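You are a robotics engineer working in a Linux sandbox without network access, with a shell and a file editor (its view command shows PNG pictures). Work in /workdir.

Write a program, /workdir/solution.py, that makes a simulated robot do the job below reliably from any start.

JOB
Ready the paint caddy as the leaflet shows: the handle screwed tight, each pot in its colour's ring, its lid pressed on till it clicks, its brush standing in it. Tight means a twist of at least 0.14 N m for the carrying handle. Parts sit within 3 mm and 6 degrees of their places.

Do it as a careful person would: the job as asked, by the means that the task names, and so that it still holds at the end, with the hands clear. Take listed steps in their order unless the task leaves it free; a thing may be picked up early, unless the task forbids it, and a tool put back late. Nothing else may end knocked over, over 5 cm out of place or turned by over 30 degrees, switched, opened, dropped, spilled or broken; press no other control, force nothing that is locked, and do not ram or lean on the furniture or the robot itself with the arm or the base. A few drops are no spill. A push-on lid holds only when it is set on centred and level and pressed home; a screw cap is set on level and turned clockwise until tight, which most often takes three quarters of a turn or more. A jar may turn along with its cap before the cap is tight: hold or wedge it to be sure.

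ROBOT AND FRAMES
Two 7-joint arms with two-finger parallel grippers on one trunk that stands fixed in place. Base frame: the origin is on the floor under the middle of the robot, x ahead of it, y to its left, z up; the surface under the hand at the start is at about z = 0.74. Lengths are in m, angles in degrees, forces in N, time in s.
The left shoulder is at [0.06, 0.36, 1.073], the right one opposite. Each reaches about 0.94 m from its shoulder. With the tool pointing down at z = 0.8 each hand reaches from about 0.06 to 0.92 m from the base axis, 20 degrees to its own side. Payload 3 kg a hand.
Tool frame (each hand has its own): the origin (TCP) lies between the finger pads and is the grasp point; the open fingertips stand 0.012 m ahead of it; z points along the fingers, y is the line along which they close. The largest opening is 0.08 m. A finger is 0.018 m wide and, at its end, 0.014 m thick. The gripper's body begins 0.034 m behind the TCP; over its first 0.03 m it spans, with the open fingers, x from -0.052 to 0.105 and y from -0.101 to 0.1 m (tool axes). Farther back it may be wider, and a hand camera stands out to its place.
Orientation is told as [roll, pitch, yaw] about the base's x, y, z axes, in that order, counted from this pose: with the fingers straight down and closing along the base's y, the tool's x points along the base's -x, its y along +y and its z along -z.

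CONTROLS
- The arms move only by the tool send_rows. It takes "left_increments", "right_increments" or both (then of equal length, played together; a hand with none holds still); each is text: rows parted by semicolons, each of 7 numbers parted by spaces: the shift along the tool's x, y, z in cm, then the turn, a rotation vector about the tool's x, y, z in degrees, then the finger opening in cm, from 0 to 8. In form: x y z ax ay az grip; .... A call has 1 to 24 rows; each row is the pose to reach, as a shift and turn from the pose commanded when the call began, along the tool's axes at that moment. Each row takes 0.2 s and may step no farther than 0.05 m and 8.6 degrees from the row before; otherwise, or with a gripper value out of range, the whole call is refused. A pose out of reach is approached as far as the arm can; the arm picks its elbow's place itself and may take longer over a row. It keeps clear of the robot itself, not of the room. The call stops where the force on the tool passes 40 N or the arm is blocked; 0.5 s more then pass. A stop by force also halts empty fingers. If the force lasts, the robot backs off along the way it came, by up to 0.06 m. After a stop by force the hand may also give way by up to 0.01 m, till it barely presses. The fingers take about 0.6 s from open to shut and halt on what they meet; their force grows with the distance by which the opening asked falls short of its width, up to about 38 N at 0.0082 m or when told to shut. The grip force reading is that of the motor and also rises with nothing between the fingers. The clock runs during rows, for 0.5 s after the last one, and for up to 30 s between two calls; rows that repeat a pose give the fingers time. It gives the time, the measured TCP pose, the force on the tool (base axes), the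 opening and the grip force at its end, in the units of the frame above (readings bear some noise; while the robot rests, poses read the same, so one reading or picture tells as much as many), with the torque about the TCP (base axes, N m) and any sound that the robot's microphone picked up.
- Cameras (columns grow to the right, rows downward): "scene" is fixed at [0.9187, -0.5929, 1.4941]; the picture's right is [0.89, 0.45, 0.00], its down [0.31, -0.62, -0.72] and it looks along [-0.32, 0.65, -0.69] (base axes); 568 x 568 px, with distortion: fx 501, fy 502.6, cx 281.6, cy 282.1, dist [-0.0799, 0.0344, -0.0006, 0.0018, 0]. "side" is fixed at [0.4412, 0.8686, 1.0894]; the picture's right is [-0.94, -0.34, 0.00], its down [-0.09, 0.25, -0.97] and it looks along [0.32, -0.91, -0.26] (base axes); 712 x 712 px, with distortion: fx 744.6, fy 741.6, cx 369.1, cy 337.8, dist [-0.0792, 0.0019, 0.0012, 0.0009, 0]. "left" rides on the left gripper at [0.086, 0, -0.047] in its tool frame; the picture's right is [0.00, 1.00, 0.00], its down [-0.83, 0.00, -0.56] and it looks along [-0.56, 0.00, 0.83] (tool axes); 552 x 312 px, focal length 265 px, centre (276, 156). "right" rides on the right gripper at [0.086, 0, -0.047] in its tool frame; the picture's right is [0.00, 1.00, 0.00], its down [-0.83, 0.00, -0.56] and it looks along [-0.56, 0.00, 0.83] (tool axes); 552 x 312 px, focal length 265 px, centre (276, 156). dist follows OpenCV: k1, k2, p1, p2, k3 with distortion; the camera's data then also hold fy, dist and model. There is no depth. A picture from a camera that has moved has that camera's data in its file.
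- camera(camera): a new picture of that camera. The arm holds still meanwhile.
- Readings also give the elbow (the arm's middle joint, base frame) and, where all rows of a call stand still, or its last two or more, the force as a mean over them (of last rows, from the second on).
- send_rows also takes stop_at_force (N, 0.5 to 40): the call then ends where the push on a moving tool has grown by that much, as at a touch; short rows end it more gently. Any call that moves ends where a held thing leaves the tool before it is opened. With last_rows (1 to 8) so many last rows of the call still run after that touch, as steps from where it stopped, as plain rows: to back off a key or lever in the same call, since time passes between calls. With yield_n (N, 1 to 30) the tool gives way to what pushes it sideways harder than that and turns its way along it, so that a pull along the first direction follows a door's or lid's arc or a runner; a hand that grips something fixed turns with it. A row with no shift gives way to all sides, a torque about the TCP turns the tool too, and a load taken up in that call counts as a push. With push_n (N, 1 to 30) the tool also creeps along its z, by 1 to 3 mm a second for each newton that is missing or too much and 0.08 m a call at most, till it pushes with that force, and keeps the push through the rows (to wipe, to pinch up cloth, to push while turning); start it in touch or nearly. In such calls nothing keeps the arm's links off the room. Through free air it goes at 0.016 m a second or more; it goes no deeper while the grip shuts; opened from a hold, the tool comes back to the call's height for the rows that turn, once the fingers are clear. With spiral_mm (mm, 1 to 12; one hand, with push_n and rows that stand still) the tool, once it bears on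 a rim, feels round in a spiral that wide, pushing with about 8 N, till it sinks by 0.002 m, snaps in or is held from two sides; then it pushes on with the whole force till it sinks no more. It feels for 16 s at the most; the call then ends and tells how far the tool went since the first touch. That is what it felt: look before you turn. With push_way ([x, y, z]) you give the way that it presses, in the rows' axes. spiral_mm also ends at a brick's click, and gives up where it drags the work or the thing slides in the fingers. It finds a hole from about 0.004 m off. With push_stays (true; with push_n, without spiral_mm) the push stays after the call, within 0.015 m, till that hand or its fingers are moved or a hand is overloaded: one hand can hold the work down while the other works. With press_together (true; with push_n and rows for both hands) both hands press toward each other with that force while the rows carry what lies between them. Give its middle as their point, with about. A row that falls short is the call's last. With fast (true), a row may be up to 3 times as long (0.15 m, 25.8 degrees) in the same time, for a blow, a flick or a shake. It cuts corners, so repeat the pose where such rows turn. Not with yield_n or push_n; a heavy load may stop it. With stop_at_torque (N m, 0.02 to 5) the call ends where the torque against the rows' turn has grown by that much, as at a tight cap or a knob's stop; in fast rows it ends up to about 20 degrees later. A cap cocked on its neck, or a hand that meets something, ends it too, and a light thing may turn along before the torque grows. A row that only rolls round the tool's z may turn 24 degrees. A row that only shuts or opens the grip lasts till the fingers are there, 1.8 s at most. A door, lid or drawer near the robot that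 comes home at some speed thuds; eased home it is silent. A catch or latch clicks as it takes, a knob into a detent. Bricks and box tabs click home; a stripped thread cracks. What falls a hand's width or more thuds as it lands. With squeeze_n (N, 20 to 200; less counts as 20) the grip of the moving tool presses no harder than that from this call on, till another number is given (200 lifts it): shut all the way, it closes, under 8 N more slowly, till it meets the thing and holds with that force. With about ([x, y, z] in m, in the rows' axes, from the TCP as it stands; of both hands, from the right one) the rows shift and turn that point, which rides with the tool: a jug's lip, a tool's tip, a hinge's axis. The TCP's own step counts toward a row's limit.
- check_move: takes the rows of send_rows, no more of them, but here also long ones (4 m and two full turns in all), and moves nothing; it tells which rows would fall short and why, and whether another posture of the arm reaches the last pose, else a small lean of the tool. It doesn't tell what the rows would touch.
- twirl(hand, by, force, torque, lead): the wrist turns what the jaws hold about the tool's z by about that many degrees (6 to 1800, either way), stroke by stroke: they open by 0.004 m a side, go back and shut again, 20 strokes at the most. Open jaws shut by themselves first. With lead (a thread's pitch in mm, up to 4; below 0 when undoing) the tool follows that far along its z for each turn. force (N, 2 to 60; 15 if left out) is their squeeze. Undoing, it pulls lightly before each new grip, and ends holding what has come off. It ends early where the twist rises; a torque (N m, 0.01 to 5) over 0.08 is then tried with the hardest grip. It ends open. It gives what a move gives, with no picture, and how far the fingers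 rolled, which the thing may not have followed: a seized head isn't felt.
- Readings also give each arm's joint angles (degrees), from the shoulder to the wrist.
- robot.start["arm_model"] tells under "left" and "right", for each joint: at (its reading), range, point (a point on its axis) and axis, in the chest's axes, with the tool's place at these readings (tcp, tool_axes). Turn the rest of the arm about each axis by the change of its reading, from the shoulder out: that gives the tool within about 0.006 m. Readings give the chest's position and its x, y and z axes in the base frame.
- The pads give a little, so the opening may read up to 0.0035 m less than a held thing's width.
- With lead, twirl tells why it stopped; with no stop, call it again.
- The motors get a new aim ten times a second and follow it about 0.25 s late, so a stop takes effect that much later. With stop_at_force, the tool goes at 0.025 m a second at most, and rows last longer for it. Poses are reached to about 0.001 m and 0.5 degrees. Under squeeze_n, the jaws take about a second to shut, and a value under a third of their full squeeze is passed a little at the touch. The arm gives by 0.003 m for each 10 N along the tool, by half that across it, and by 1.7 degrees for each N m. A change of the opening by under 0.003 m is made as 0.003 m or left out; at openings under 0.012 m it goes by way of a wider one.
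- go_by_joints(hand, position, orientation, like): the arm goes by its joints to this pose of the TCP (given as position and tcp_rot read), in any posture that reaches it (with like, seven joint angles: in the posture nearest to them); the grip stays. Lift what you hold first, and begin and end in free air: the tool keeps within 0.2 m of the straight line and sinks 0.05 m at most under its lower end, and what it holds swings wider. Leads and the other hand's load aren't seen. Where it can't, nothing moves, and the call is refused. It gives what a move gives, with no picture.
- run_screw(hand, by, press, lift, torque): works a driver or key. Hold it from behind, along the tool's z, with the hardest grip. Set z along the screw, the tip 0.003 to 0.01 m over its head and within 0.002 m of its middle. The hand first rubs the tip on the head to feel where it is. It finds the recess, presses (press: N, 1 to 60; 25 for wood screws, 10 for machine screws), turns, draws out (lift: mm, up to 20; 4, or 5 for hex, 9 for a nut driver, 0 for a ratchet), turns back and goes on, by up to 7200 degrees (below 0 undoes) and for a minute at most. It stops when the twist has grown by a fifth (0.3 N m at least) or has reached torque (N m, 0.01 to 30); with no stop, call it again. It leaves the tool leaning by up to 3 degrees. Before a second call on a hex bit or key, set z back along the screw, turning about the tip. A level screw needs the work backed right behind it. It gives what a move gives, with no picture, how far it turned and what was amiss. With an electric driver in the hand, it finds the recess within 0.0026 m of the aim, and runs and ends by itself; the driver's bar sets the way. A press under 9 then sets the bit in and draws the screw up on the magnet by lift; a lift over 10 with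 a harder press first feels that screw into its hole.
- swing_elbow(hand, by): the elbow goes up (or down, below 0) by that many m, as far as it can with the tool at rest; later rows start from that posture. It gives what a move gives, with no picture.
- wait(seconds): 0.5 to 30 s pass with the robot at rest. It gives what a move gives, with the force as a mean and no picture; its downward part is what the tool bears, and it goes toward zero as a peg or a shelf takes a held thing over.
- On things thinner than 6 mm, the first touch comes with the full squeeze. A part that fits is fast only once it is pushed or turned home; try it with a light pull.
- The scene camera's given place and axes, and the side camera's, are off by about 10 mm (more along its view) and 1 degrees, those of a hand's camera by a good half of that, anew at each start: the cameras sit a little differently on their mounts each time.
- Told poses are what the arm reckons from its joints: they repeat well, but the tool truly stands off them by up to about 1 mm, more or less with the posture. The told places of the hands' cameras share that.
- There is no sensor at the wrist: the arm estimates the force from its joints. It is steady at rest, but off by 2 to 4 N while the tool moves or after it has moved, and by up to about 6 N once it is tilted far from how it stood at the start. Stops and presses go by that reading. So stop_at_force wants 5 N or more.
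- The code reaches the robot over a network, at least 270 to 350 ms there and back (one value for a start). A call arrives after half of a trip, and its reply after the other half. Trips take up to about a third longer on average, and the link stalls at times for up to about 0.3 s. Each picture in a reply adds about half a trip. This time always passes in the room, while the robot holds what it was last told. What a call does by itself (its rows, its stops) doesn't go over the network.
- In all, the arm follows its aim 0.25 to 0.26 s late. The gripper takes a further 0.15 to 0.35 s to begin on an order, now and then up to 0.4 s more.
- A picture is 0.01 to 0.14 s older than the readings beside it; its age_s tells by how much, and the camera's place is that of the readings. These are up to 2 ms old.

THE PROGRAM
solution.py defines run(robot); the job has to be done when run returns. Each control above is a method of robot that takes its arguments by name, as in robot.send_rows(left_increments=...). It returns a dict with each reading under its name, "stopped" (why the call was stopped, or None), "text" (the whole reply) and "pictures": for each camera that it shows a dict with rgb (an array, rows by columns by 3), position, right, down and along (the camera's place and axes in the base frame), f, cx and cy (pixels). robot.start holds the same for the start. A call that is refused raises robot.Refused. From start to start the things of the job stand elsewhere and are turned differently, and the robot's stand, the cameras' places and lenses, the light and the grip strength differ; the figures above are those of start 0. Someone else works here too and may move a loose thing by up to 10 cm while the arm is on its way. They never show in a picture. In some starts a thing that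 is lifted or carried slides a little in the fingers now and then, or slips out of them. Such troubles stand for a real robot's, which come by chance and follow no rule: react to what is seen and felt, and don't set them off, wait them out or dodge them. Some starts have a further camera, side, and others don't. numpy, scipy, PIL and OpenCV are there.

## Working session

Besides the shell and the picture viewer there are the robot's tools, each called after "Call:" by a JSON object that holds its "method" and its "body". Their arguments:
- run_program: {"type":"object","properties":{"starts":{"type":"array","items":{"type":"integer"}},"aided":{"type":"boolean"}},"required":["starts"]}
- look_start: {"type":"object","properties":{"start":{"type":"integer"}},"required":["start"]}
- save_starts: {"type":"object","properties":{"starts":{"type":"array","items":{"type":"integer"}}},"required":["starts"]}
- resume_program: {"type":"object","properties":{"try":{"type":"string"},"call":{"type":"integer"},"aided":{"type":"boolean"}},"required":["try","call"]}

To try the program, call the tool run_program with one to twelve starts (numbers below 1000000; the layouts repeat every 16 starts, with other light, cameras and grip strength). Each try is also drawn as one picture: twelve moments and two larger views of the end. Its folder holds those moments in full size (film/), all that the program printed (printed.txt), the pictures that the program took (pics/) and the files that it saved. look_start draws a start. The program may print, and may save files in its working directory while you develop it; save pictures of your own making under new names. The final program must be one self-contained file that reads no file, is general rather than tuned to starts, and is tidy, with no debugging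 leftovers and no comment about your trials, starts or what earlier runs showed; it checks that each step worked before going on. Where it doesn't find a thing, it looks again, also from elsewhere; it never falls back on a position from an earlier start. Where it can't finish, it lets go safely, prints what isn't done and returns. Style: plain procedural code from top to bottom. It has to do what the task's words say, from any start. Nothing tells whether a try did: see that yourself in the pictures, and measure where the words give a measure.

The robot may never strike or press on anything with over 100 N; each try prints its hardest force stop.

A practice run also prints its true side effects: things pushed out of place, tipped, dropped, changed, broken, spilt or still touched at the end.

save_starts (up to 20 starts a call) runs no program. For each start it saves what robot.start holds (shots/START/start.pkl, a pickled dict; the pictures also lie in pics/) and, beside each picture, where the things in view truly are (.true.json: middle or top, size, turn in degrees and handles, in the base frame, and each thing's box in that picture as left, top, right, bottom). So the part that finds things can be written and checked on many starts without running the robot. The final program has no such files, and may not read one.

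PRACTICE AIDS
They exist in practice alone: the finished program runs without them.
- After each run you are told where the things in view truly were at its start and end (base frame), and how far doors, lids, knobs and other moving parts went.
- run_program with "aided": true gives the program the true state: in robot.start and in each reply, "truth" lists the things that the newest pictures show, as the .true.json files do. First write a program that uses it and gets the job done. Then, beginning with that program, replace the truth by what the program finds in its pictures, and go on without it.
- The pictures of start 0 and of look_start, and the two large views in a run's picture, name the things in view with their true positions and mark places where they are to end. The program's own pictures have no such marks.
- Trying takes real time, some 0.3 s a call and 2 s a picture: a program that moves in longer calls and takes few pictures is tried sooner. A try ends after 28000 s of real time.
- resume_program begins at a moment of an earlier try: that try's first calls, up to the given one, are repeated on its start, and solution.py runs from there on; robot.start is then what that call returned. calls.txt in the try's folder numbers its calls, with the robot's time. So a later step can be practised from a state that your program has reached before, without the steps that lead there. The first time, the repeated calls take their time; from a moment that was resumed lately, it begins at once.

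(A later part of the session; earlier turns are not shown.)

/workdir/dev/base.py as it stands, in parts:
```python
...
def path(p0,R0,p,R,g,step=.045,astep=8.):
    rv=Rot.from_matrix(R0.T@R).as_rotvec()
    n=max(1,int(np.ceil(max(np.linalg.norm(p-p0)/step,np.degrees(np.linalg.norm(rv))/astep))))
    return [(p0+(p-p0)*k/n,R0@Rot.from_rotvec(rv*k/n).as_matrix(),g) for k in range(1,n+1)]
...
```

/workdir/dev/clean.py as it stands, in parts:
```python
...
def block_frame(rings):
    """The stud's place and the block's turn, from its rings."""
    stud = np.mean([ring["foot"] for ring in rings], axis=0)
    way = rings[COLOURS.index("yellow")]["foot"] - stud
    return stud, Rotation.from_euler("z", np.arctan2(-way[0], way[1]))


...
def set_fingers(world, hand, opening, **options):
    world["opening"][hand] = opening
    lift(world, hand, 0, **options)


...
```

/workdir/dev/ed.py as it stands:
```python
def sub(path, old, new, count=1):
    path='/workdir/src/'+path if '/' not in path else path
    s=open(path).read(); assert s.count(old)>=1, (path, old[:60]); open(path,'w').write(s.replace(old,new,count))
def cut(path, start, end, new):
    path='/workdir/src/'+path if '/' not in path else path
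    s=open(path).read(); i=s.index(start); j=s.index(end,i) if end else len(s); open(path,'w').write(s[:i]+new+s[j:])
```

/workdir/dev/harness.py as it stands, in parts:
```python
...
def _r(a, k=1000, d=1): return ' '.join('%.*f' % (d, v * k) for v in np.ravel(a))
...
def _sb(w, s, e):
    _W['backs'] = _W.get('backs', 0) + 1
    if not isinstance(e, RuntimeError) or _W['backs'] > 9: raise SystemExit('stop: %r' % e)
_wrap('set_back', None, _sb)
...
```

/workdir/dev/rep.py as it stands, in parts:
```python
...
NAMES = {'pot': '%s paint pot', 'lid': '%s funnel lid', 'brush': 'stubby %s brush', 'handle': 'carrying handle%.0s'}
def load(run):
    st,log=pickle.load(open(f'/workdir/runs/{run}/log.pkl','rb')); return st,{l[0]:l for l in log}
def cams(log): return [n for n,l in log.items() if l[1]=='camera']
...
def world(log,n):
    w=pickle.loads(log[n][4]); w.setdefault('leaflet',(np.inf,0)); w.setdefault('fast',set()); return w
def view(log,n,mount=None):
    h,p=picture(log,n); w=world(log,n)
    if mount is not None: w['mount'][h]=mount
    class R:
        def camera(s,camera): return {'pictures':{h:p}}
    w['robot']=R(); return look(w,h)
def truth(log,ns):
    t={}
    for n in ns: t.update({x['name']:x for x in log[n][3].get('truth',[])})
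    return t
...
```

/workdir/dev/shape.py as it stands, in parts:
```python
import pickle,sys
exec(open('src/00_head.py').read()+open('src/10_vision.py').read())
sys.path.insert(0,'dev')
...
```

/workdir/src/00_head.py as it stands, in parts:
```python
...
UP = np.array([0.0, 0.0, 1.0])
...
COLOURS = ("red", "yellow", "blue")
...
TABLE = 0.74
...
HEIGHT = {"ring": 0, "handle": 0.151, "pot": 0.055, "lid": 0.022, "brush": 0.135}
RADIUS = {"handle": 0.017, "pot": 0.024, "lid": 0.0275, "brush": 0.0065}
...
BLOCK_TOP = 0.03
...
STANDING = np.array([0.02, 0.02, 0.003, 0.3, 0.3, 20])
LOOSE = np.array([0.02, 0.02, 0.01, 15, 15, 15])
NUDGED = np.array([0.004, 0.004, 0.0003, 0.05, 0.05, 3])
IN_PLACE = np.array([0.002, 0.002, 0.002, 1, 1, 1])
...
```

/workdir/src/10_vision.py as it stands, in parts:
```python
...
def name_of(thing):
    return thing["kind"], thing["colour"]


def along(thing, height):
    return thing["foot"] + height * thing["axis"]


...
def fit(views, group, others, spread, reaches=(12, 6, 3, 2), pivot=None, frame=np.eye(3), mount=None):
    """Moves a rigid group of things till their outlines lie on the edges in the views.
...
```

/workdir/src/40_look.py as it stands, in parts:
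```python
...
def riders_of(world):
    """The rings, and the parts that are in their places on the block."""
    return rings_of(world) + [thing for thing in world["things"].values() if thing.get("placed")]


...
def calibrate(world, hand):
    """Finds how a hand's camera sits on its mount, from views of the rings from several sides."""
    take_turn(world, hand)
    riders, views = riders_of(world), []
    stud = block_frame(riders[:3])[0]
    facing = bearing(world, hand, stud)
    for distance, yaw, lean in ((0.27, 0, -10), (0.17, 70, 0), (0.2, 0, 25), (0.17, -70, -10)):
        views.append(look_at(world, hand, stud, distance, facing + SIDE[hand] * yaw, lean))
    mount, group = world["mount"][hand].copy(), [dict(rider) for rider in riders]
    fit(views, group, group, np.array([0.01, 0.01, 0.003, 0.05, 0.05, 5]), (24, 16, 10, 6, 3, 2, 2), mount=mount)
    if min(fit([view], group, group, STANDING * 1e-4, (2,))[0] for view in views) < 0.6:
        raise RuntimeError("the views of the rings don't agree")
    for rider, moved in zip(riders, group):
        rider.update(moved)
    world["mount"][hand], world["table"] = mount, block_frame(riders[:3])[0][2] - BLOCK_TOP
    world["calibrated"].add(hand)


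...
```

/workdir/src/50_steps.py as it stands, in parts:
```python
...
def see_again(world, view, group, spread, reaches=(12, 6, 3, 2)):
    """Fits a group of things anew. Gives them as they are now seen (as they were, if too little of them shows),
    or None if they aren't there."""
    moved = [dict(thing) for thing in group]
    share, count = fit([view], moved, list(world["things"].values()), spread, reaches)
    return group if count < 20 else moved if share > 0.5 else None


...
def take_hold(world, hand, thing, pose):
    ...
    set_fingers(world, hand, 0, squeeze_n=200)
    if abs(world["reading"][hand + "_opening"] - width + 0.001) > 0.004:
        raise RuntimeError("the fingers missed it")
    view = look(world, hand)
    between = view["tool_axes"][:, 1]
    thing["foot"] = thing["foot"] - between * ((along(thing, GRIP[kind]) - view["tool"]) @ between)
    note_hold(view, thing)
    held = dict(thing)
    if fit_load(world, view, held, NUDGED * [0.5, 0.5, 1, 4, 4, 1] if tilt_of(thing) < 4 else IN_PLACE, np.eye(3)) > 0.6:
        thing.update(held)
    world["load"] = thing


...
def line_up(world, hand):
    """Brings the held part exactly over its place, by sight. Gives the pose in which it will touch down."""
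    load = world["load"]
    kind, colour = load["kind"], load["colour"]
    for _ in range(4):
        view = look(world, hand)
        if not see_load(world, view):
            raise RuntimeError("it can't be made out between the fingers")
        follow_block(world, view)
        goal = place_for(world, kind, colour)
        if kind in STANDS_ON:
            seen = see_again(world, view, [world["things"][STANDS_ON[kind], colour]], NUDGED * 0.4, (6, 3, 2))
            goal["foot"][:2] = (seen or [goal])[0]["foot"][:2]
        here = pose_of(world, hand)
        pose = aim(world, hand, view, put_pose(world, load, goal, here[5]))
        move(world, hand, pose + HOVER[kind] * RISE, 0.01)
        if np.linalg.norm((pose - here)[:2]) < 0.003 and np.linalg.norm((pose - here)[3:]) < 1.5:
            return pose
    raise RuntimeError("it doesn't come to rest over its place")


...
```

View /workdir/dev/v.png

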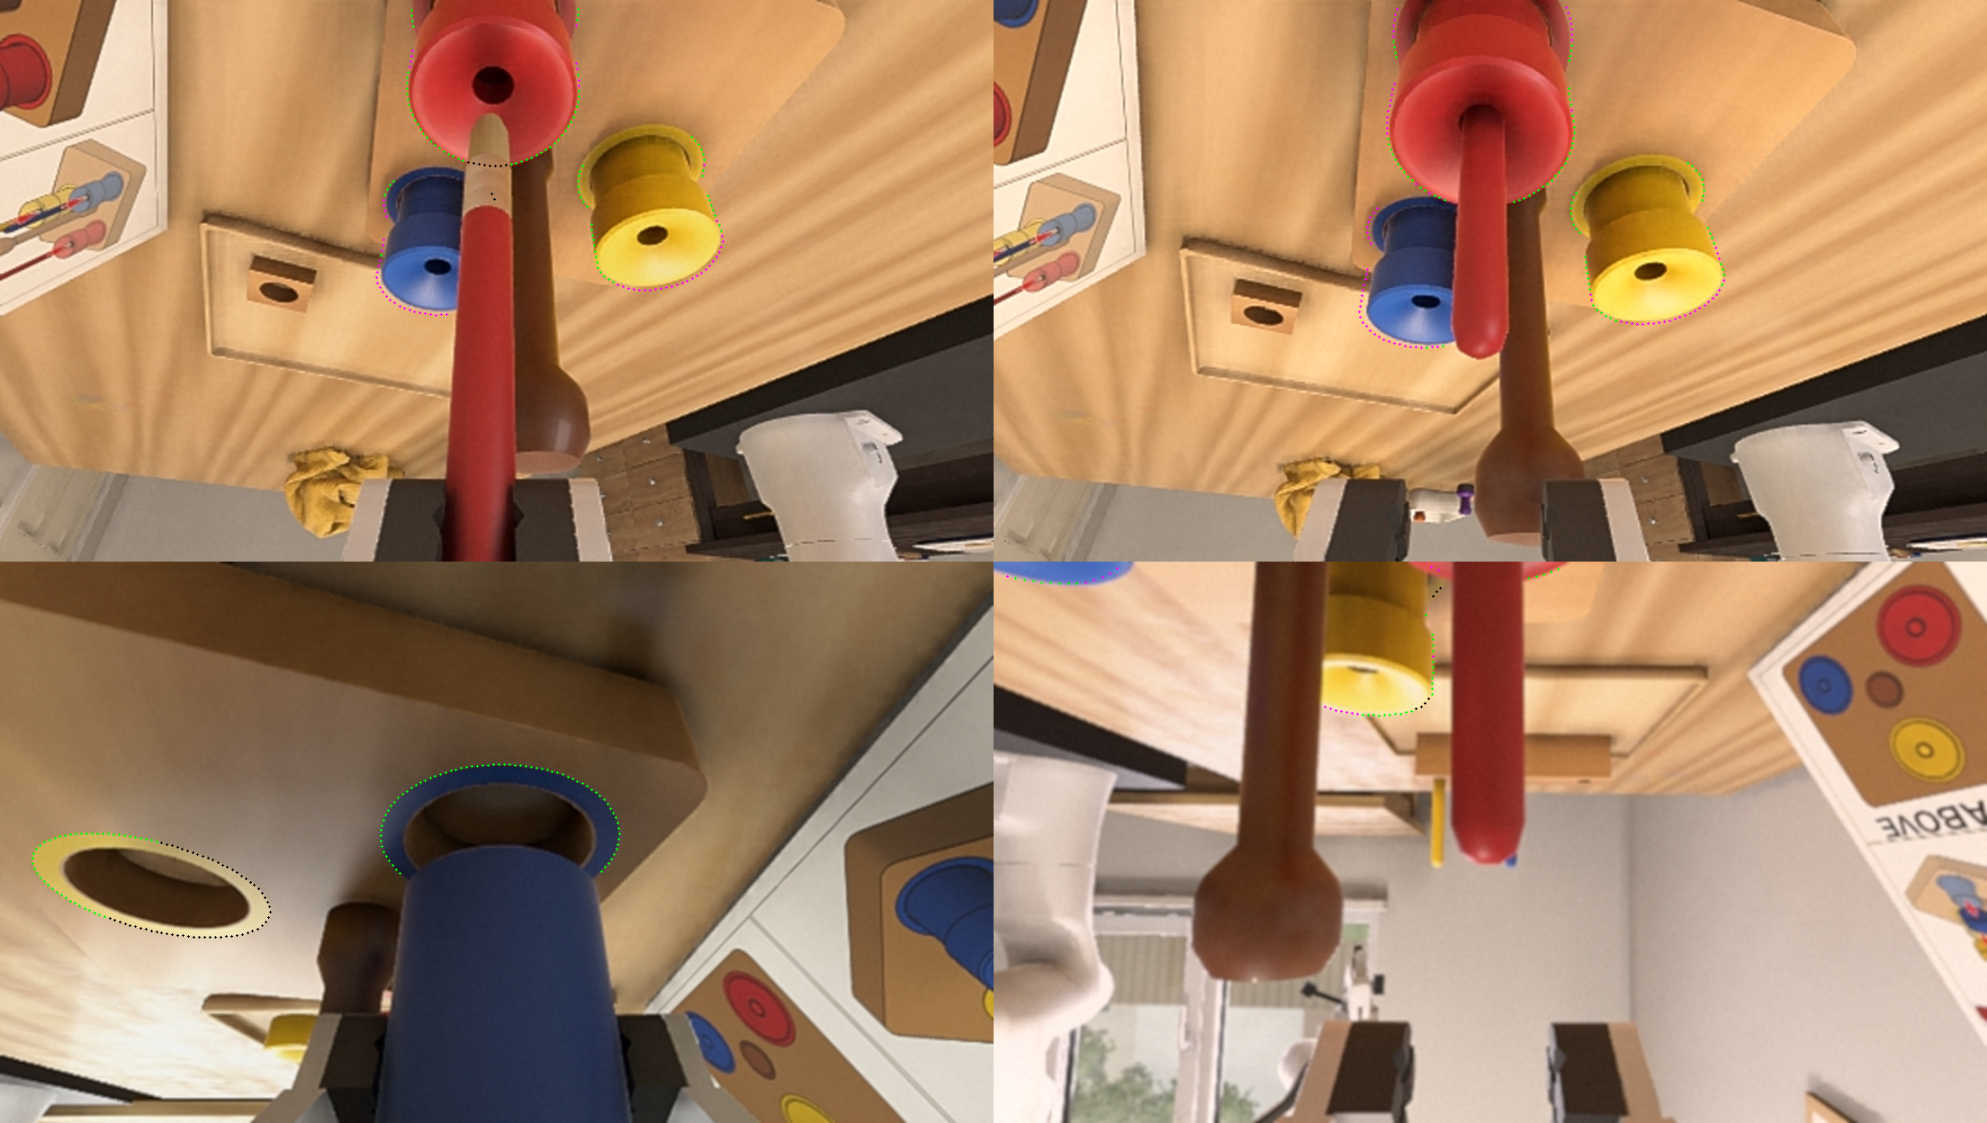

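```bash
cd /workdir; grep -h calibrated runs/01[2-6]*/full.txt | cut -c1-100; cat > dev/t15.py <<'E'
from rep import *
import copy
for run in sys.argv[1:]:
    st,log=load(run); cs=[n for n in cams(log) if log[n][4]]
    for h in ('right','left'):
        pre=[n for n in cs if log[n][2]['camera']==h and h not in world(log,n)['calibrated']][-4:]
        post=[n for n in cs if log[n][2]['camera']==h and h in world(log,n)['calibrated'] and n<420]
        res=[]
        for anchor in (False,True):
            views=[view(log,n) for n in pre]; w=world(log,pre[-1]); mount=w['mount'][h].copy(); group=[dict(r) for r in riders_of(w)]
            spread=np.array([0.01, 0.01, 0.003, 0.05, 0.05, 5])
            fit(views, group, group, spread, (24, 16, 10, 6, 3, 2), mount=mount)
            off = TABLE + BLOCK_TOP - block_frame(group[:3])[0][2]
            if anchor:
                for r in group: r['foot']=r['foot']+off*UP
                fit(views, group, group, spread * [1, 1, 0.002, 1, 1, 1], (10, 6, 3, 2), mount=mount)
            sh=min(fit([v], group, group, STANDING * 1e-4, (2,))[0] for v in views)
            E=[];Y=[]
            for n in post:
                w=world(log,n); v=view(log,n,mount); tr=truth(log,[n])
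                for name,t in w['things'].items():
                    if name[0] not in('pot','lid') or t.get('placed') or w['load']: continue
                    x=tr.get(NAMES[name[0]]%name[1]); H=HEIGHT[name[0]]
                    if not x or x['tilt']>0 or np.linalg.norm(along(t,H/2)-v['eye'])>0.17 or w['reading'][h+'_opening']<0.058: continue
                    g=dict(t); s,c=fit([v],[g],list(w['things'].values()),STANDING)
                    if s>0.7 and c>80: E.append((along(g,H/2)-x['centre'])*1000)
            E=np.array(E).reshape(-1,3)
            res.append('z %.1f sh %.2f mount %s err n%d %s'%(block_frame(group[:3])[0][2]*1000,sh,(mount[:3]*1000).round(1),len(E),np.sqrt((E**2).mean(0)).round(1) if len(E) else ''))
        print(run,h[0],' || '.join(res))
E
python3 dev/t15.py 016_start3 016_start4 016_start5 014_start8 014_start14 015_start2
```

```text
  calibrated right 1.4 3.4 3.5 0.9 -2.9 -4.5 stud 662.7 144.7 771.5 share 1.00
  calibrated left 2.4 -1.5 8.3 -4.1 1.7 -0.5 stud 662.6 144.3 770.1 share 1.00
  calibrated right 1.2 -0.6 -9.3 8.8 -6.8 -1.3 stud 741.3 127.9 771.3 share 1.00
  calibrated left -3.7 -0.6 -0.7 8.1 -6.7 8.2 stud 741.7 128.2 770.3 share 1.00
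  calibrated right -2.1 3.6 12.8 5.4 1.7 2.8 stud 663.5 198.9 770.6 share 1.00
  calibrated left -2.4 -4.4 -6.8 3.0 3.5 6.2 stud 662.9 198.6 770.4 share 1.00
  calibrated right -1.0 -5.8 1.4 -2.4 -3.8 6.9 stud 664.3 181.0 769.4 share 1.00
  calibrated left -1.1 -3.2 -7.5 6.8 2.3 1.8 stud 665.0 180.5 770.5 share 1.00
  calibrated right -3.3 -1.4 -12.2 -3.9 6.5 -12.7 stud 647.8 174.1 770.9 share 1.00
  calibrated left 2.7 0.0 9.7 -5.6 -8.7 7.6 stud 647.9 174.8 769.6 share 1.00
  calibrated right 3.5 -4.6 10.4 3.3 -6.6 -2.3 stud 649.8 116.4 767.5 share 1.00
  calibrated left -1.2 1.1 -7.1 -9.2 -7.9 -0.9 stud 649.3 115.6 771.1 share 1.00
016_start3 r z 769.4 sh 1.00 mount [-1.  -5.8  1.4] err n0  || z 770.0 sh 1.00 mount [-0.9 -5.4  0.9] err n0 
016_start3 l z 770.5 sh 1.00 mount [-1.1 -3.2 -7.5] err n9 [0.5 1.  0.9] || z 770.0 sh 1.00 mount [-1.1 -3.5 -7.1] err n9 [0.5 1.1 0.5]
016_start4 r z 770.9 sh 1.00 mount [ -3.3  -1.4 -12.2] err n1 [0.8 1.2 1.6] || z 770.0 sh 1.00 mount [ -3.4  -1.9 -11.5] err n1 [0.6 1.3 0.7]
016_start4 l z 769.6 sh 1.00 mount [2.7 0.  9.6] err n6 [0.4 0.5 0.2] || z 770.0 sh 1.00 mount [2.7 0.3 9.3] err n6 [0.4 0.5 0.4]
016_start5 r z 767.5 sh 1.00 mount [ 3.5 -4.6 10.4] err n0  || z 770.0 sh 1.00 mount [ 3.7 -3.   8.4] err n0 
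016_start5 l z 771.1 sh 1.00 mount [-1.2  1.1 -7.1] err n8 [0.7 0.8 1.6] || z 770.0 sh 1.00 mount [-1.   0.4 -6.3] err n8 [0.6 0.7 0.7]
014_start8 r z 771.3 sh 1.00 mount [ 1.2 -0.6 -9.3] err n4 [0.2 0.9 2.1] || z 770.0 sh 1.00 mount [ 1.2 -1.8 -8.6] err n4 [0.2 0.9 0.9]
014_start8 l z 770.3 sh 1.00 mount [-3.7 -0.6 -0.7] err n5 [1.1 0.6 0.7] || z 770.0 sh 1.00 mount [-3.7 -0.8 -0.5] err n5 [1.1 0.6 0.4]
014_start14 r z 771.5 sh 1.00 mount [1.4 3.4 3.5] err n2 [0.7 2.  2. ] || z 770.0 sh 1.00 mount [1.3 2.5 4.7] err n2 [0.5 1.8 0.6]
014_start14 l z 770.1 sh 1.00 mount [ 2.4 -1.5  8.3] err n7 [0.7 1.8 0.4] || z 770.0 sh 1.00 mount [ 2.4 -1.6  8.3] err n7 [0.7 1.8 0.4]
015_start2 r z 770.6 sh 1.00 mount [-2.1  3.6 12.8] err n0  || z 770.0 sh 1.00 mount [-2.2  3.1 13.1] err n0 
015_start2 l z 770.4 sh 1.00 mount [-2.4 -4.4 -6.8] err n3 [0.2 0.5 0.8] || z 770.0 sh 1.00 mount [-2.4 -4.7 -6.4] err n3 [0.3 0.4 0.4]
```

```bash
cd /workdir; cat > /tmp/e.py <<'E'
import sys; sys.path.insert(0,'dev')
from ed import *
cut('40_look.py','''    fit(views, group, group, np.array([0.01''','''    if min(fit([view], group''','''    fit(views, group, group, STANDING * [0.5, 0.5, 1, 0.1, 0.1, 0.25], (24, 16, 10, 6, 3, 2), mount=mount)
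    off = TABLE + BLOCK_TOP - block_frame(group[:3])[0][2]
    if abs(off) < 0.005:    # the table's told height is surer than what the views give
        group = [dict(rider, foot=rider["foot"] + off * UP) for rider in group]
        fit(views, group, group, STANDING * [0.5, 0.5, 0.002, 0.1, 0.1, 0.25], (10, 6, 3, 2), mount=mount)
''')
sub('00_head.py','NUDGED = np.array([0.004, 0.004, 0.0003, 0.05, 0.05, 3])','NUDGED = np.array([0.0012, 0.0012, 0.001, 0.05, 0.05, 0.7])\nGRIPPED = np.array([0.002, 0.002, 0.0003, 0.2, 0.2, 3])')
sub('50_steps.py','NUDGED * [0.5, 0.5, 1, 4, 4, 1] if','GRIPPED if')
sub('50_steps.py','NUDGED * 0.4, (6','NUDGED / 2, (6')
sub('50_steps.py','moved if share > 0.5 else None','moved if share > 0.4 else None')
sub('/workdir/dev/harness.py',"_W['backs'] > 9","_W['backs'] > _W.get('limit', 9)")
E
python3 /tmp/e.py; cat > dev/sc2.py <<'E'


# forced drops
_send = send; _D = {'done': set(), 'rng': None}; _W['limit'] = 14
_WHICH = lambda rng: {('handle', 'brown'), ('pot', COLOURS[rng.integers(3)]), ('lid', COLOURS[rng.integers(3)]), ('brush', COLOURS[rng.integers(3)]), ('brush', COLOURS[rng.integers(3)]), ('pot', COLOURS[rng.integers(3)])}
def send(w, h, poses, **o):
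    l = w['load']
    if _D['rng'] is None:
        _D['rng'] = np.random.default_rng(int(abs(w['robot'].start['left_position'][0]) * 1e4) + _SEED); _D['which'] = _WHICH(_D['rng'])
    if l is not None and name_of(l) in _D['which'] - _D['done'] and len(poses) > 6 and not o:
        _D['done'].add(name_of(l)); k = int(_D['rng'].integers(1, len(poses) + 1))
        _send(w, h, poses[:k]); print('DROP', name_of(l), k, len(poses), _r(l['foot'], d=0))
        w['robot'].send_rows(**{h + '_increments': '; '.join(['0 0 0 0 0 0 %.1f' % (200 * RADIUS[l['kind']] + 1.0)] * 3)})
        w['load'] = None; set_fingers(w, h, 0)
        raise RuntimeError('it slipped out of the fingers')
    return _send(w, h, poses, **o)
_SEED = 0
E
dev/build.sh dev/sc2.py; python3 dev/mock.py 4
```

```text
1255 dev/clean.py
The paint caddy is ready.
4 plans l l l l l l r l l l checks 42 routes 42 6.6s max 1.1 sim 312 real 15
```

Call:
{"method": "run_program", "body": {"starts": [6,7], "aided": true}}

```text
start 6: the program ran to its end; ended at 846 s after 469 calls; force stops 0; side effects: none; picture: runs/017_start6/film.png
truly, at the start (base frame, m): paint caddy block middle [0.627, 0.159, 0.762], turned -159.0 degrees; red paint pot middle [0.661, 0.428, 0.771], turned -170.0 degrees; stubby red brush middle [0.736, -0.178, 0.811], turned -86.0 degrees; yellow paint pot middle [0.584, 0.426, 0.771], turned -93.0 degrees; stubby yellow brush middle [0.586, -0.188, 0.811], turned -86.0 degrees; blue paint pot middle [0.744, 0.512, 0.771], turned -93.0 degrees; stubby blue brush middle [0.661, -0.183, 0.811], turned -86.0 degrees; carrying handle middle [0.733, 0.413, 0.819], turned 87.0 degrees; red funnel lid middle [0.654, -0.08, 0.755], turned 94.0 degrees; yellow funnel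 lid middle [0.568, -0.091, 0.755], turned 94.0 degrees; blue funnel lid middle [0.74, -0.077, 0.755], turned 94.0 degrees; lid and brush tray middle [0.657, -0.125, 0.764], turned -86.0 degrees; paint caddy leaflet middle [0.915, 0.15, 0.873], turned -90.0 degrees; paint pot tray middle [0.656, 0.467, 0.749], turned -93.0 degrees
truly, at the end (base frame, m): paint caddy block middle [0.63, 0.163, 0.762], turned -161.0 degrees; red paint pot middle [0.667, 0.223, 0.779], turned 143.0 degrees; stubby red brush middle [0.667, 0.223, 0.823], turned -134.0 degrees; yellow paint pot middle [0.645, 0.119, 0.779], turned -132.0 degrees; stubby yellow brush middle [0.645, 0.119, 0.823], turned -146.0 degrees; blue paint pot middle [0.564, 0.19, 0.779], turned 20.0 degrees; stubby blue brush middle [0.564, 0.19, 0.823], turned -85.0 degrees; carrying handle middle [0.625, 0.178, 0.846], turned 164.0 degrees; red funnel lid middle [0.667, 0.223, 0.81], turned 100.0 degrees; yellow funnel lid middle [0.645, 0.119, 0.81], turned -74.0 degrees; blue funnel lid middle [0.564, 0.19, 0.81], turned 74.0 degrees; yellow painting shirt middle [0.547, 0.908, 0.772], its own corners (two of the hem, then the upper outer ends) [[0.53, 0.862, 0.741], [0.535, 0.927, 0.741], [0.53, 0.994, 0.741], [0.588, 0.847, 0.741]], the middle of its top edge [0.54, 0.949, 0.774], 19% lying open; paint pot tray middle [0.656, 0.467, 0.749], turned -93.0 degrees
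DROP ('handle', 'brown') 4 31 726 396 806
brown handle: it slipped out of the fingers
DROP ('pot', 'red') 10 11 665 224 802
red pot: it slipped out of the fingers
DROP ('pot', 'blue') 7 19 687 414 836
blue pot: it slipped out of the fingers
blue pot: it doesn't sit as it should
DROP ('lid', 'red') 15 21 666 223 965
red lid: it slipped out of the fingers
DROP ('brush', 'red') 1 18 736 -178 822
red brush: it slipped out of the fingers
DROP ('brush', 'blue') 3 17 653 -154 824
blue brush: it slipped out of the fingers
The paint caddy is ready.
real 1284 calls 469

start 7: the program ran to its end; ended at 976 s after 544 calls; force stops 0; side effects: caddy brush red is still touched; picture: runs/017_start7/film.png
truly, at the start (base frame, m): paint caddy block middle [0.669, 0.207, 0.762], turned 138.0 degrees; red paint pot middle [0.66, 0.523, 0.771], turned 131.0 degrees; stubby red brush middle [0.79, -0.138, 0.811], turned -90.0 degrees; yellow paint pot middle [0.645, 0.435, 0.771], turned -90.0 degrees; stubby yellow brush middle [0.64, -0.138, 0.811], turned -90.0 degrees; blue paint pot middle [0.8, 0.53, 0.771], turned -90.0 degrees; stubby blue brush middle [0.715, -0.138, 0.811], turned -90.0 degrees; carrying handle middle [0.795, 0.43, 0.819], turned 90.0 degrees; red funnel lid middle [0.715, -0.035, 0.755], turned 90.0 degrees; yellow funnel lid middle [0.629, -0.04, 0.755], turned 90.0 degrees; blue funnel lid middle [0.801, -0.038, 0.755], turned 90.0 degrees; paint pot tray middle [0.715, 0.48, 0.749], turned -90.0 degrees; paint caddy leaflet middle [0.963, 0.202, 0.873], turned -90.0 degrees
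truly, at the end (base frame, m): paint caddy block middle [0.669, 0.207, 0.762], turned 138.0 degrees; red paint pot middle [0.74, 0.205, 0.78], turned 130.0 degrees; stubby red brush middle [0.742, 0.204, 0.824], turned -77.0 degrees; yellow paint pot middle [0.639, 0.173, 0.779], turned -77.0 degrees; stubby yellow brush middle [0.638, 0.174, 0.823], turned -90.0 degrees; blue paint pot middle [0.661, 0.278, 0.779], turned -90.0 degrees; stubby blue brush middle [0.661, 0.278, 0.823], turned -88.0 degrees; carrying handle middle [0.783, 0.347, 0.759], turned -45.0 degrees; red funnel lid middle [0.741, 0.205, 0.811], turned 97.0 degrees; yellow funnel lid middle [0.639, 0.173, 0.81], turned 90.0 degrees; blue funnel lid middle [0.661, 0.278, 0.81], turned 90.0 degrees; paint pot tray middle [0.715, 0.48, 0.749], turned -90.0 degrees; paint caddy leaflet middle [0.963, 0.202, 0.873], turned -90.0 degrees
blue pot: it slipped out of the fingers
yellow pot: it slipped out of the fingers
DROP ('lid', 'red') 12 13 740 205 845
red lid: it slipped out of the fingers
DROP ('brush', 'red') 15 16 740 204 851
red brush: it slipped out of the fingers
DROP ('brush', 'blue') 15 18 664 247 849
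blue brush: it slipped out of the fingers
brown handle: stopped in row 2 (left hand): the arm was blocked (forearm on something outside); the commanded pose is now the measured one
Traceback (most recent call last):
RuntimeError: stopped in row 3 (left hand): the arm was blocked (forearm on something outside); the commanded pose is now the measured one

During handling of the above exception, another exception occurred:

Traceback (most recent call last):
SystemExit: stop: RuntimeError('stopped in row 3 (left hand): the arm was blocked (forearm on something outside); the commanded pose is now the measured one')
real 1437 calls 544
```

```bash
cd /workdir; grep -v "^  #[0-9]" runs/017_start7/full.txt | awk '!/^  #   /||/handle/' | grep -vE "^  (see ok|held|load share|touched)" | cut -c1-170 | head -120
```

```text
  stock 1.4s missing [] leaflet [0.865 0.2  ] 
  #   brown handle foot 784.1 432.4 747.9 ax 0.1 -0.0 s0.72 | true 795 430 819 tilt 0 err -10.8 2.3 4.4 
  calibrated right 2.6 1.6 -1.1 -3.0 -8.9 -3.8 stud 679.0 219.1 770.0 share 1.00
  calibrated left 0.8 -1.3 8.8 -11.3 -5.5 12.8 stud 678.6 218.3 770.0 share 1.00
===== ('handle', 'brown') real 86
  stock 1.5s missing [] leaflet [0.865 0.2  ] 
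  #   brown handle foot 794.6 429.9 743.4 ax -0.0 0.1 s0.81 | true 795 430 819 tilt 0 err -0.4 0.1 -0.1 
  plan 0.4s left [   0.795    0.43     0.878    0.       0.    -160.   ] None
DROP ('handle', 'brown') 22 33 714 284 803
brown handle: it slipped out of the fingers
  stock 2.2s missing [] leaflet [0.865 0.2  ] 
  #   brown handle foot 734.3 288.3 753.0 ax 36.3 44.0 s0.65 | true 783 347 759 tilt 85 err -0.8 -0.6 0.4 
  stock 2.5s missing [] leaflet [0.865 0.2  ] 
  #   brown handle foot 733.9 288.2 752.7 ax 36.3 44.1 s0.81 | true 783 347 759 tilt 85 err -1.3 -0.7 0.2 
  plan 5.6s left [   0.819    0.392    0.764    0.      25.    -129.448] brown handle foot 476.0 87.9 757.0 ax 0.0 57.3 s0.00 | true 783 347 759 tilt 85 err -307.0 -183.6
  route 0.018 True 8.2s
brown handle: the fingers met something on the way down
  stock 1.6s missing [] leaflet [0.87 0.2 ] 
  #   brown handle foot 735.0 288.0 752.1 ax 36.1 44.2 s0.56 | true 783 347 759 tilt 85 err -0.4 -0.9 0.1 
  stock 2.6s missing [] leaflet [0.865 0.2  ] 
  #   brown handle foot 734.1 288.5 752.8 ax 36.3 44.1 s0.81 | true 783 347 759 tilt 85 err -1.0 -0.5 0.2 
  plan 5.7s left [   0.82     0.392    0.764    0.      25.    -129.507] brown handle foot 475.9 87.9 757.0 ax 0.0 57.3 s0.00 | true 783 347 759 tilt 85 err -307.1 -183.6
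  route 0.018 True 7.5s
brown handle: the fingers met something on the way down
  stock 2.3s missing [] leaflet [0.865 0.2  ] 
  #   brown handle foot 735.0 288.3 752.0 ax 36.2 44.1 s0.64 | true 783 347 759 tilt 85 err -0.3 -0.6 -0.2 
  stock 2.7s missing [] leaflet [0.865 0.2  ] 
  #   brown handle foot 734.1 288.3 752.8 ax 36.2 44.1 s0.80 | true 783 347 759 tilt 85 err -1.2 -0.6 0.4 
  plan 5.9s left [   0.819    0.392    0.765    0.      25.    -129.365] brown handle foot 475.9 88.3 757.0 ax 0.0 57.3 s0.00 | true 783 347 759 tilt 85 err -307.1 -183.2
  route 0.018 True 7.2s
brown handle: it is no longer where it was
  stock 1.6s missing [] leaflet [0.865 0.2  ] 
  #   brown handle foot 735.0 288.1 752.2 ax 36.2 44.1 s0.63 | true 783 347 759 tilt 85 err -0.4 -0.8 -0.1 
  stock 2.6s missing [] leaflet [0.865 0.2  ] 
  #   brown handle foot 734.5 288.3 752.4 ax 36.2 44.1 s0.79 | true 783 347 759 tilt 85 err -0.8 -0.6 -0.0 
  plan 5.8s left [   0.82     0.392    0.764    0.      25.    -129.34 ] brown handle foot 475.8 87.8 757.0 ax 0.0 57.3 s0.00 | true 783 347 759 tilt 85 err -307.2 -183.7
  route 0.018 True 7.3s
brown handle: the fingers met something on the way down
  stock 1.3s missing [] leaflet [0.865 0.2  ] 
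  #   brown handle foot 735.1 288.0 752.5 ax 36.2 44.2 s0.57 | true 783 347 759 tilt 85 err -0.2 -0.8 0.2 
  stock 1.9s missing [] leaflet [0.865 0.2  ] 
  #   brown handle foot 734.2 288.1 752.3 ax 36.1 44.2 s0.83 | true 783 347 759 tilt 85 err -1.2 -0.7 0.2 
  plan 4.4s left [   0.819    0.392    0.765    0.      25.    -129.301] brown handle foot 476.1 87.8 757.0 ax 0.0 57.3 s0.00 | true 783 347 759 tilt 85 err -306.9 -183.7
  route 0.018 True 5.5s
brown handle: the fingers met something on the way down
  stock 1.1s missing [] leaflet [0.865 0.2  ] 
  #   brown handle foot 735.6 287.8 751.6 ax 36.1 44.2 s0.55 | true 783 347 759 tilt 85 err 0.1 -0.9 -0.4 
  stock 2.0s missing [] leaflet [0.865 0.2  ] 
  #   brown handle foot 734.3 288.3 752.4 ax 36.2 44.1 s0.84 | true 783 347 759 tilt 85 err -1.0 -0.6 0.1 
  plan 4.7s left [   0.82     0.392    0.764    0.      25.    -129.37 ] brown handle foot 476.0 88.1 757.0 ax 0.0 57.3 s0.00 | true 783 347 759 tilt 85 err -307.0 -183.4
  route 0.018 True 6.2s
brown handle: the fingers met something on the way down
  stock 1.2s missing [] leaflet [0.865 0.2  ] 
  #   brown handle foot 735.5 288.3 751.4 ax 36.1 44.2 s0.58 | true 783 347 759 tilt 85 err 0.1 -0.5 -0.4 
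  stock 2.8s missing [] leaflet [0.865 0.2  ] 
  #   brown handle foot 734.5 288.1 751.7 ax 36.1 44.2 s0.86 | true 783 347 759 tilt 85 err -0.9 -0.7 -0.3 
  plan 5.8s left [   0.82     0.392    0.764    0.      25.    -129.218] brown handle foot 475.6 88.2 757.0 ax 0.0 57.3 s0.00 | true 783 347 759 tilt 85 err -307.4 -183.3
  route 0.018 True 8.5s
brown handle: the fingers met something on the way down
===== ('pot', 'red') real 575
  stock 1.6s missing [] leaflet [0.865 0.2  ] 
  #   brown handle foot 735.2 288.2 752.3 ax 36.2 44.1 s0.55 | true 783 347 759 tilt 85 err -0.1 -0.6 0.1 
  plan 0.6s left [   0.659    0.523    0.787    0.     -20.    -100.   ] None
===== ('pot', 'blue') real 640
  plan 0.6s left [  0.8     0.53    0.787   0.    -20.    -10.   ] None
DROP ('pot', 'blue') 3 14 785 505 789
blue pot: it slipped out of the fingers
  stock 1.5s missing [] leaflet [0.865 0.2  ] 
  #   brown handle foot 735.4 288.2 752.0 ax 36.0 44.2 s0.64 | true 783 347 759 tilt 85 err -0.1 -0.5 -0.1 
  plan 0.6s left [  0.786   0.505   0.787   0.    -20.    -10.   ] None
===== ('pot', 'yellow') real 744
  plan 0.6s left [  0.645   0.435   0.786   0.    -20.     40.   ] None
yellow pot: it slipped out of the fingers
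  stock 1.5s missing [] leaflet [0.865 0.2  ] 
  #   brown handle foot 735.0 287.8 752.1 ax 36.1 44.2 s0.65 | true 783 347 759 tilt 85 err -0.4 -0.9 0.2 
  plan 0.6s left [  0.63    0.446   0.786   0.    -20.     40.   ] None
===== ('lid', 'red') real 836
  plan 1.1s left [ 7.14e-01 -3.50e-02  7.65e-01  0.00e+00 -2.00e+01 -4.00e+01] None
DROP ('lid', 'red') 12 13 740 205 845
red lid: it slipped out of the fingers
  stock 1.3s missing [] leaflet [0.865 0.2  ] 
  #   brown handle foot 735.4 288.0 751.7 ax 36.1 44.2 s0.63 | true 783 347 759 tilt 85 err -0.1 -0.7 -0.3 
  stock 2.3s missing [] leaflet [0.865 0.2  ] 
  #   brown handle foot 735.1 288.2 752.3 ax 36.1 44.2 s0.66 | true 783 347 759 tilt 85 err -0.4 -0.6 0.2 
  plan 0.6s left [   0.738    0.205    0.821    0.     -20.    -170.   ] None
===== ('lid', 'blue') real 971
  plan 1.0s left [ 8.00e-01 -3.80e-02  7.65e-01  0.00e+00 -2.00e+01 -4.00e+01] None
===== ('lid', 'yellow') real 1038
  plan 1.2s left [  0.628  -0.04    0.765   0.    -20.    -10.   ] None
===== ('brush', 'red') real 1097
  plan 0.4s left [  0.789  -0.138   0.865   0.    -40.    -20.   ] None
DROP ('brush', 'red') 15 16 740 204 851
red brush: it slipped out of the fingers
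  stock 1.1s missing [] leaflet [0.865 0.2  ] 
  #   brown handle foot 735.8 288.2 751.6 ax 36.1 44.2 s0.67 | true 783 347 759 tilt 85 err 0.3 -0.5 -0.4 
  stock 1.9s missing [] leaflet [0.865 0.2  ] 
  #   brown handle foot 734.9 288.3 752.6 ax 36.2 44.1 s0.69 | true 783 347 759 tilt 85 err -0.4 -0.6 0.2 
===== ('brush', 'blue') real 1156
  plan 0.5s left [  0.714  -0.138   0.865   0.    -20.    -20.   ] None
DROP ('brush', 'blue') 15 18 664 247 849
blue brush: it slipped out of the fingers
  stock 1.1s missing [] leaflet [0.865 0.2  ] 
  #   brown handle foot 735.7 288.3 751.5 ax 36.1 44.2 s0.68 | true 783 347 759 tilt 85 err 0.3 -0.4 -0.6 
  stock 1.6s missing [] leaflet [0.865 0.2  ] 
  #   brown handle foot 735.6 287.9 751.6 ax 36.0 44.3 s0.65 | true 783 347 759 tilt 85 err -0.0 -0.8 -0.3 
  plan 0.6s left [  0.664   0.239   0.89    0.    -20.    -80.   ] None
===== ('brush', 'yellow') real 1267
  plan 0.6s left [   0.639   -0.138    0.866    0.     -20.    -130.   ] None
  checked [('handle', 'brown')]
===== ('handle', 'brown') real 1359
  plan 5.8s left [   0.82     0.392    0.764    0.      25.    -129.117] brown handle foot 476.3 88.3 757.0 ax 0.0 57.3 s0.00 | true 783 347 759 tilt 85 err -306.7 -183.2
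  route 0.018 True 5.8s
brown handle: stopped in row 2 (left hand): the arm was blocked (forearm on something outside); the commanded pose is now the measured one
  stock 0.6s missing [] leaflet [0.865 0.2  ] 
  #   brown handle foot 735.2 288.7 752.8 ax 36.4 44.0 s0.63 | true 783 347 759 tilt 85 err 0.1 -0.3 0.0
  stock 1.2s missing [] leaflet [0.865 0.2  ] 
  #   brown handle foot 734.5 288.3 752.0 ax 36.2 44.1 s0.87 | true 783 347 759 tilt 85 err -0.8 -0.6 -0.2
  plan 6.6s left [   0.82     0.392    0.764    0.      25.    -129.361] brown handle foot 475.8 89.0 757.0 ax 0.0 57.3 s0.00 | true 783 347 759 tilt 85 err -307.2 -182.5
  route 0.018 True 5.7s
Traceback (most recent call last):
```

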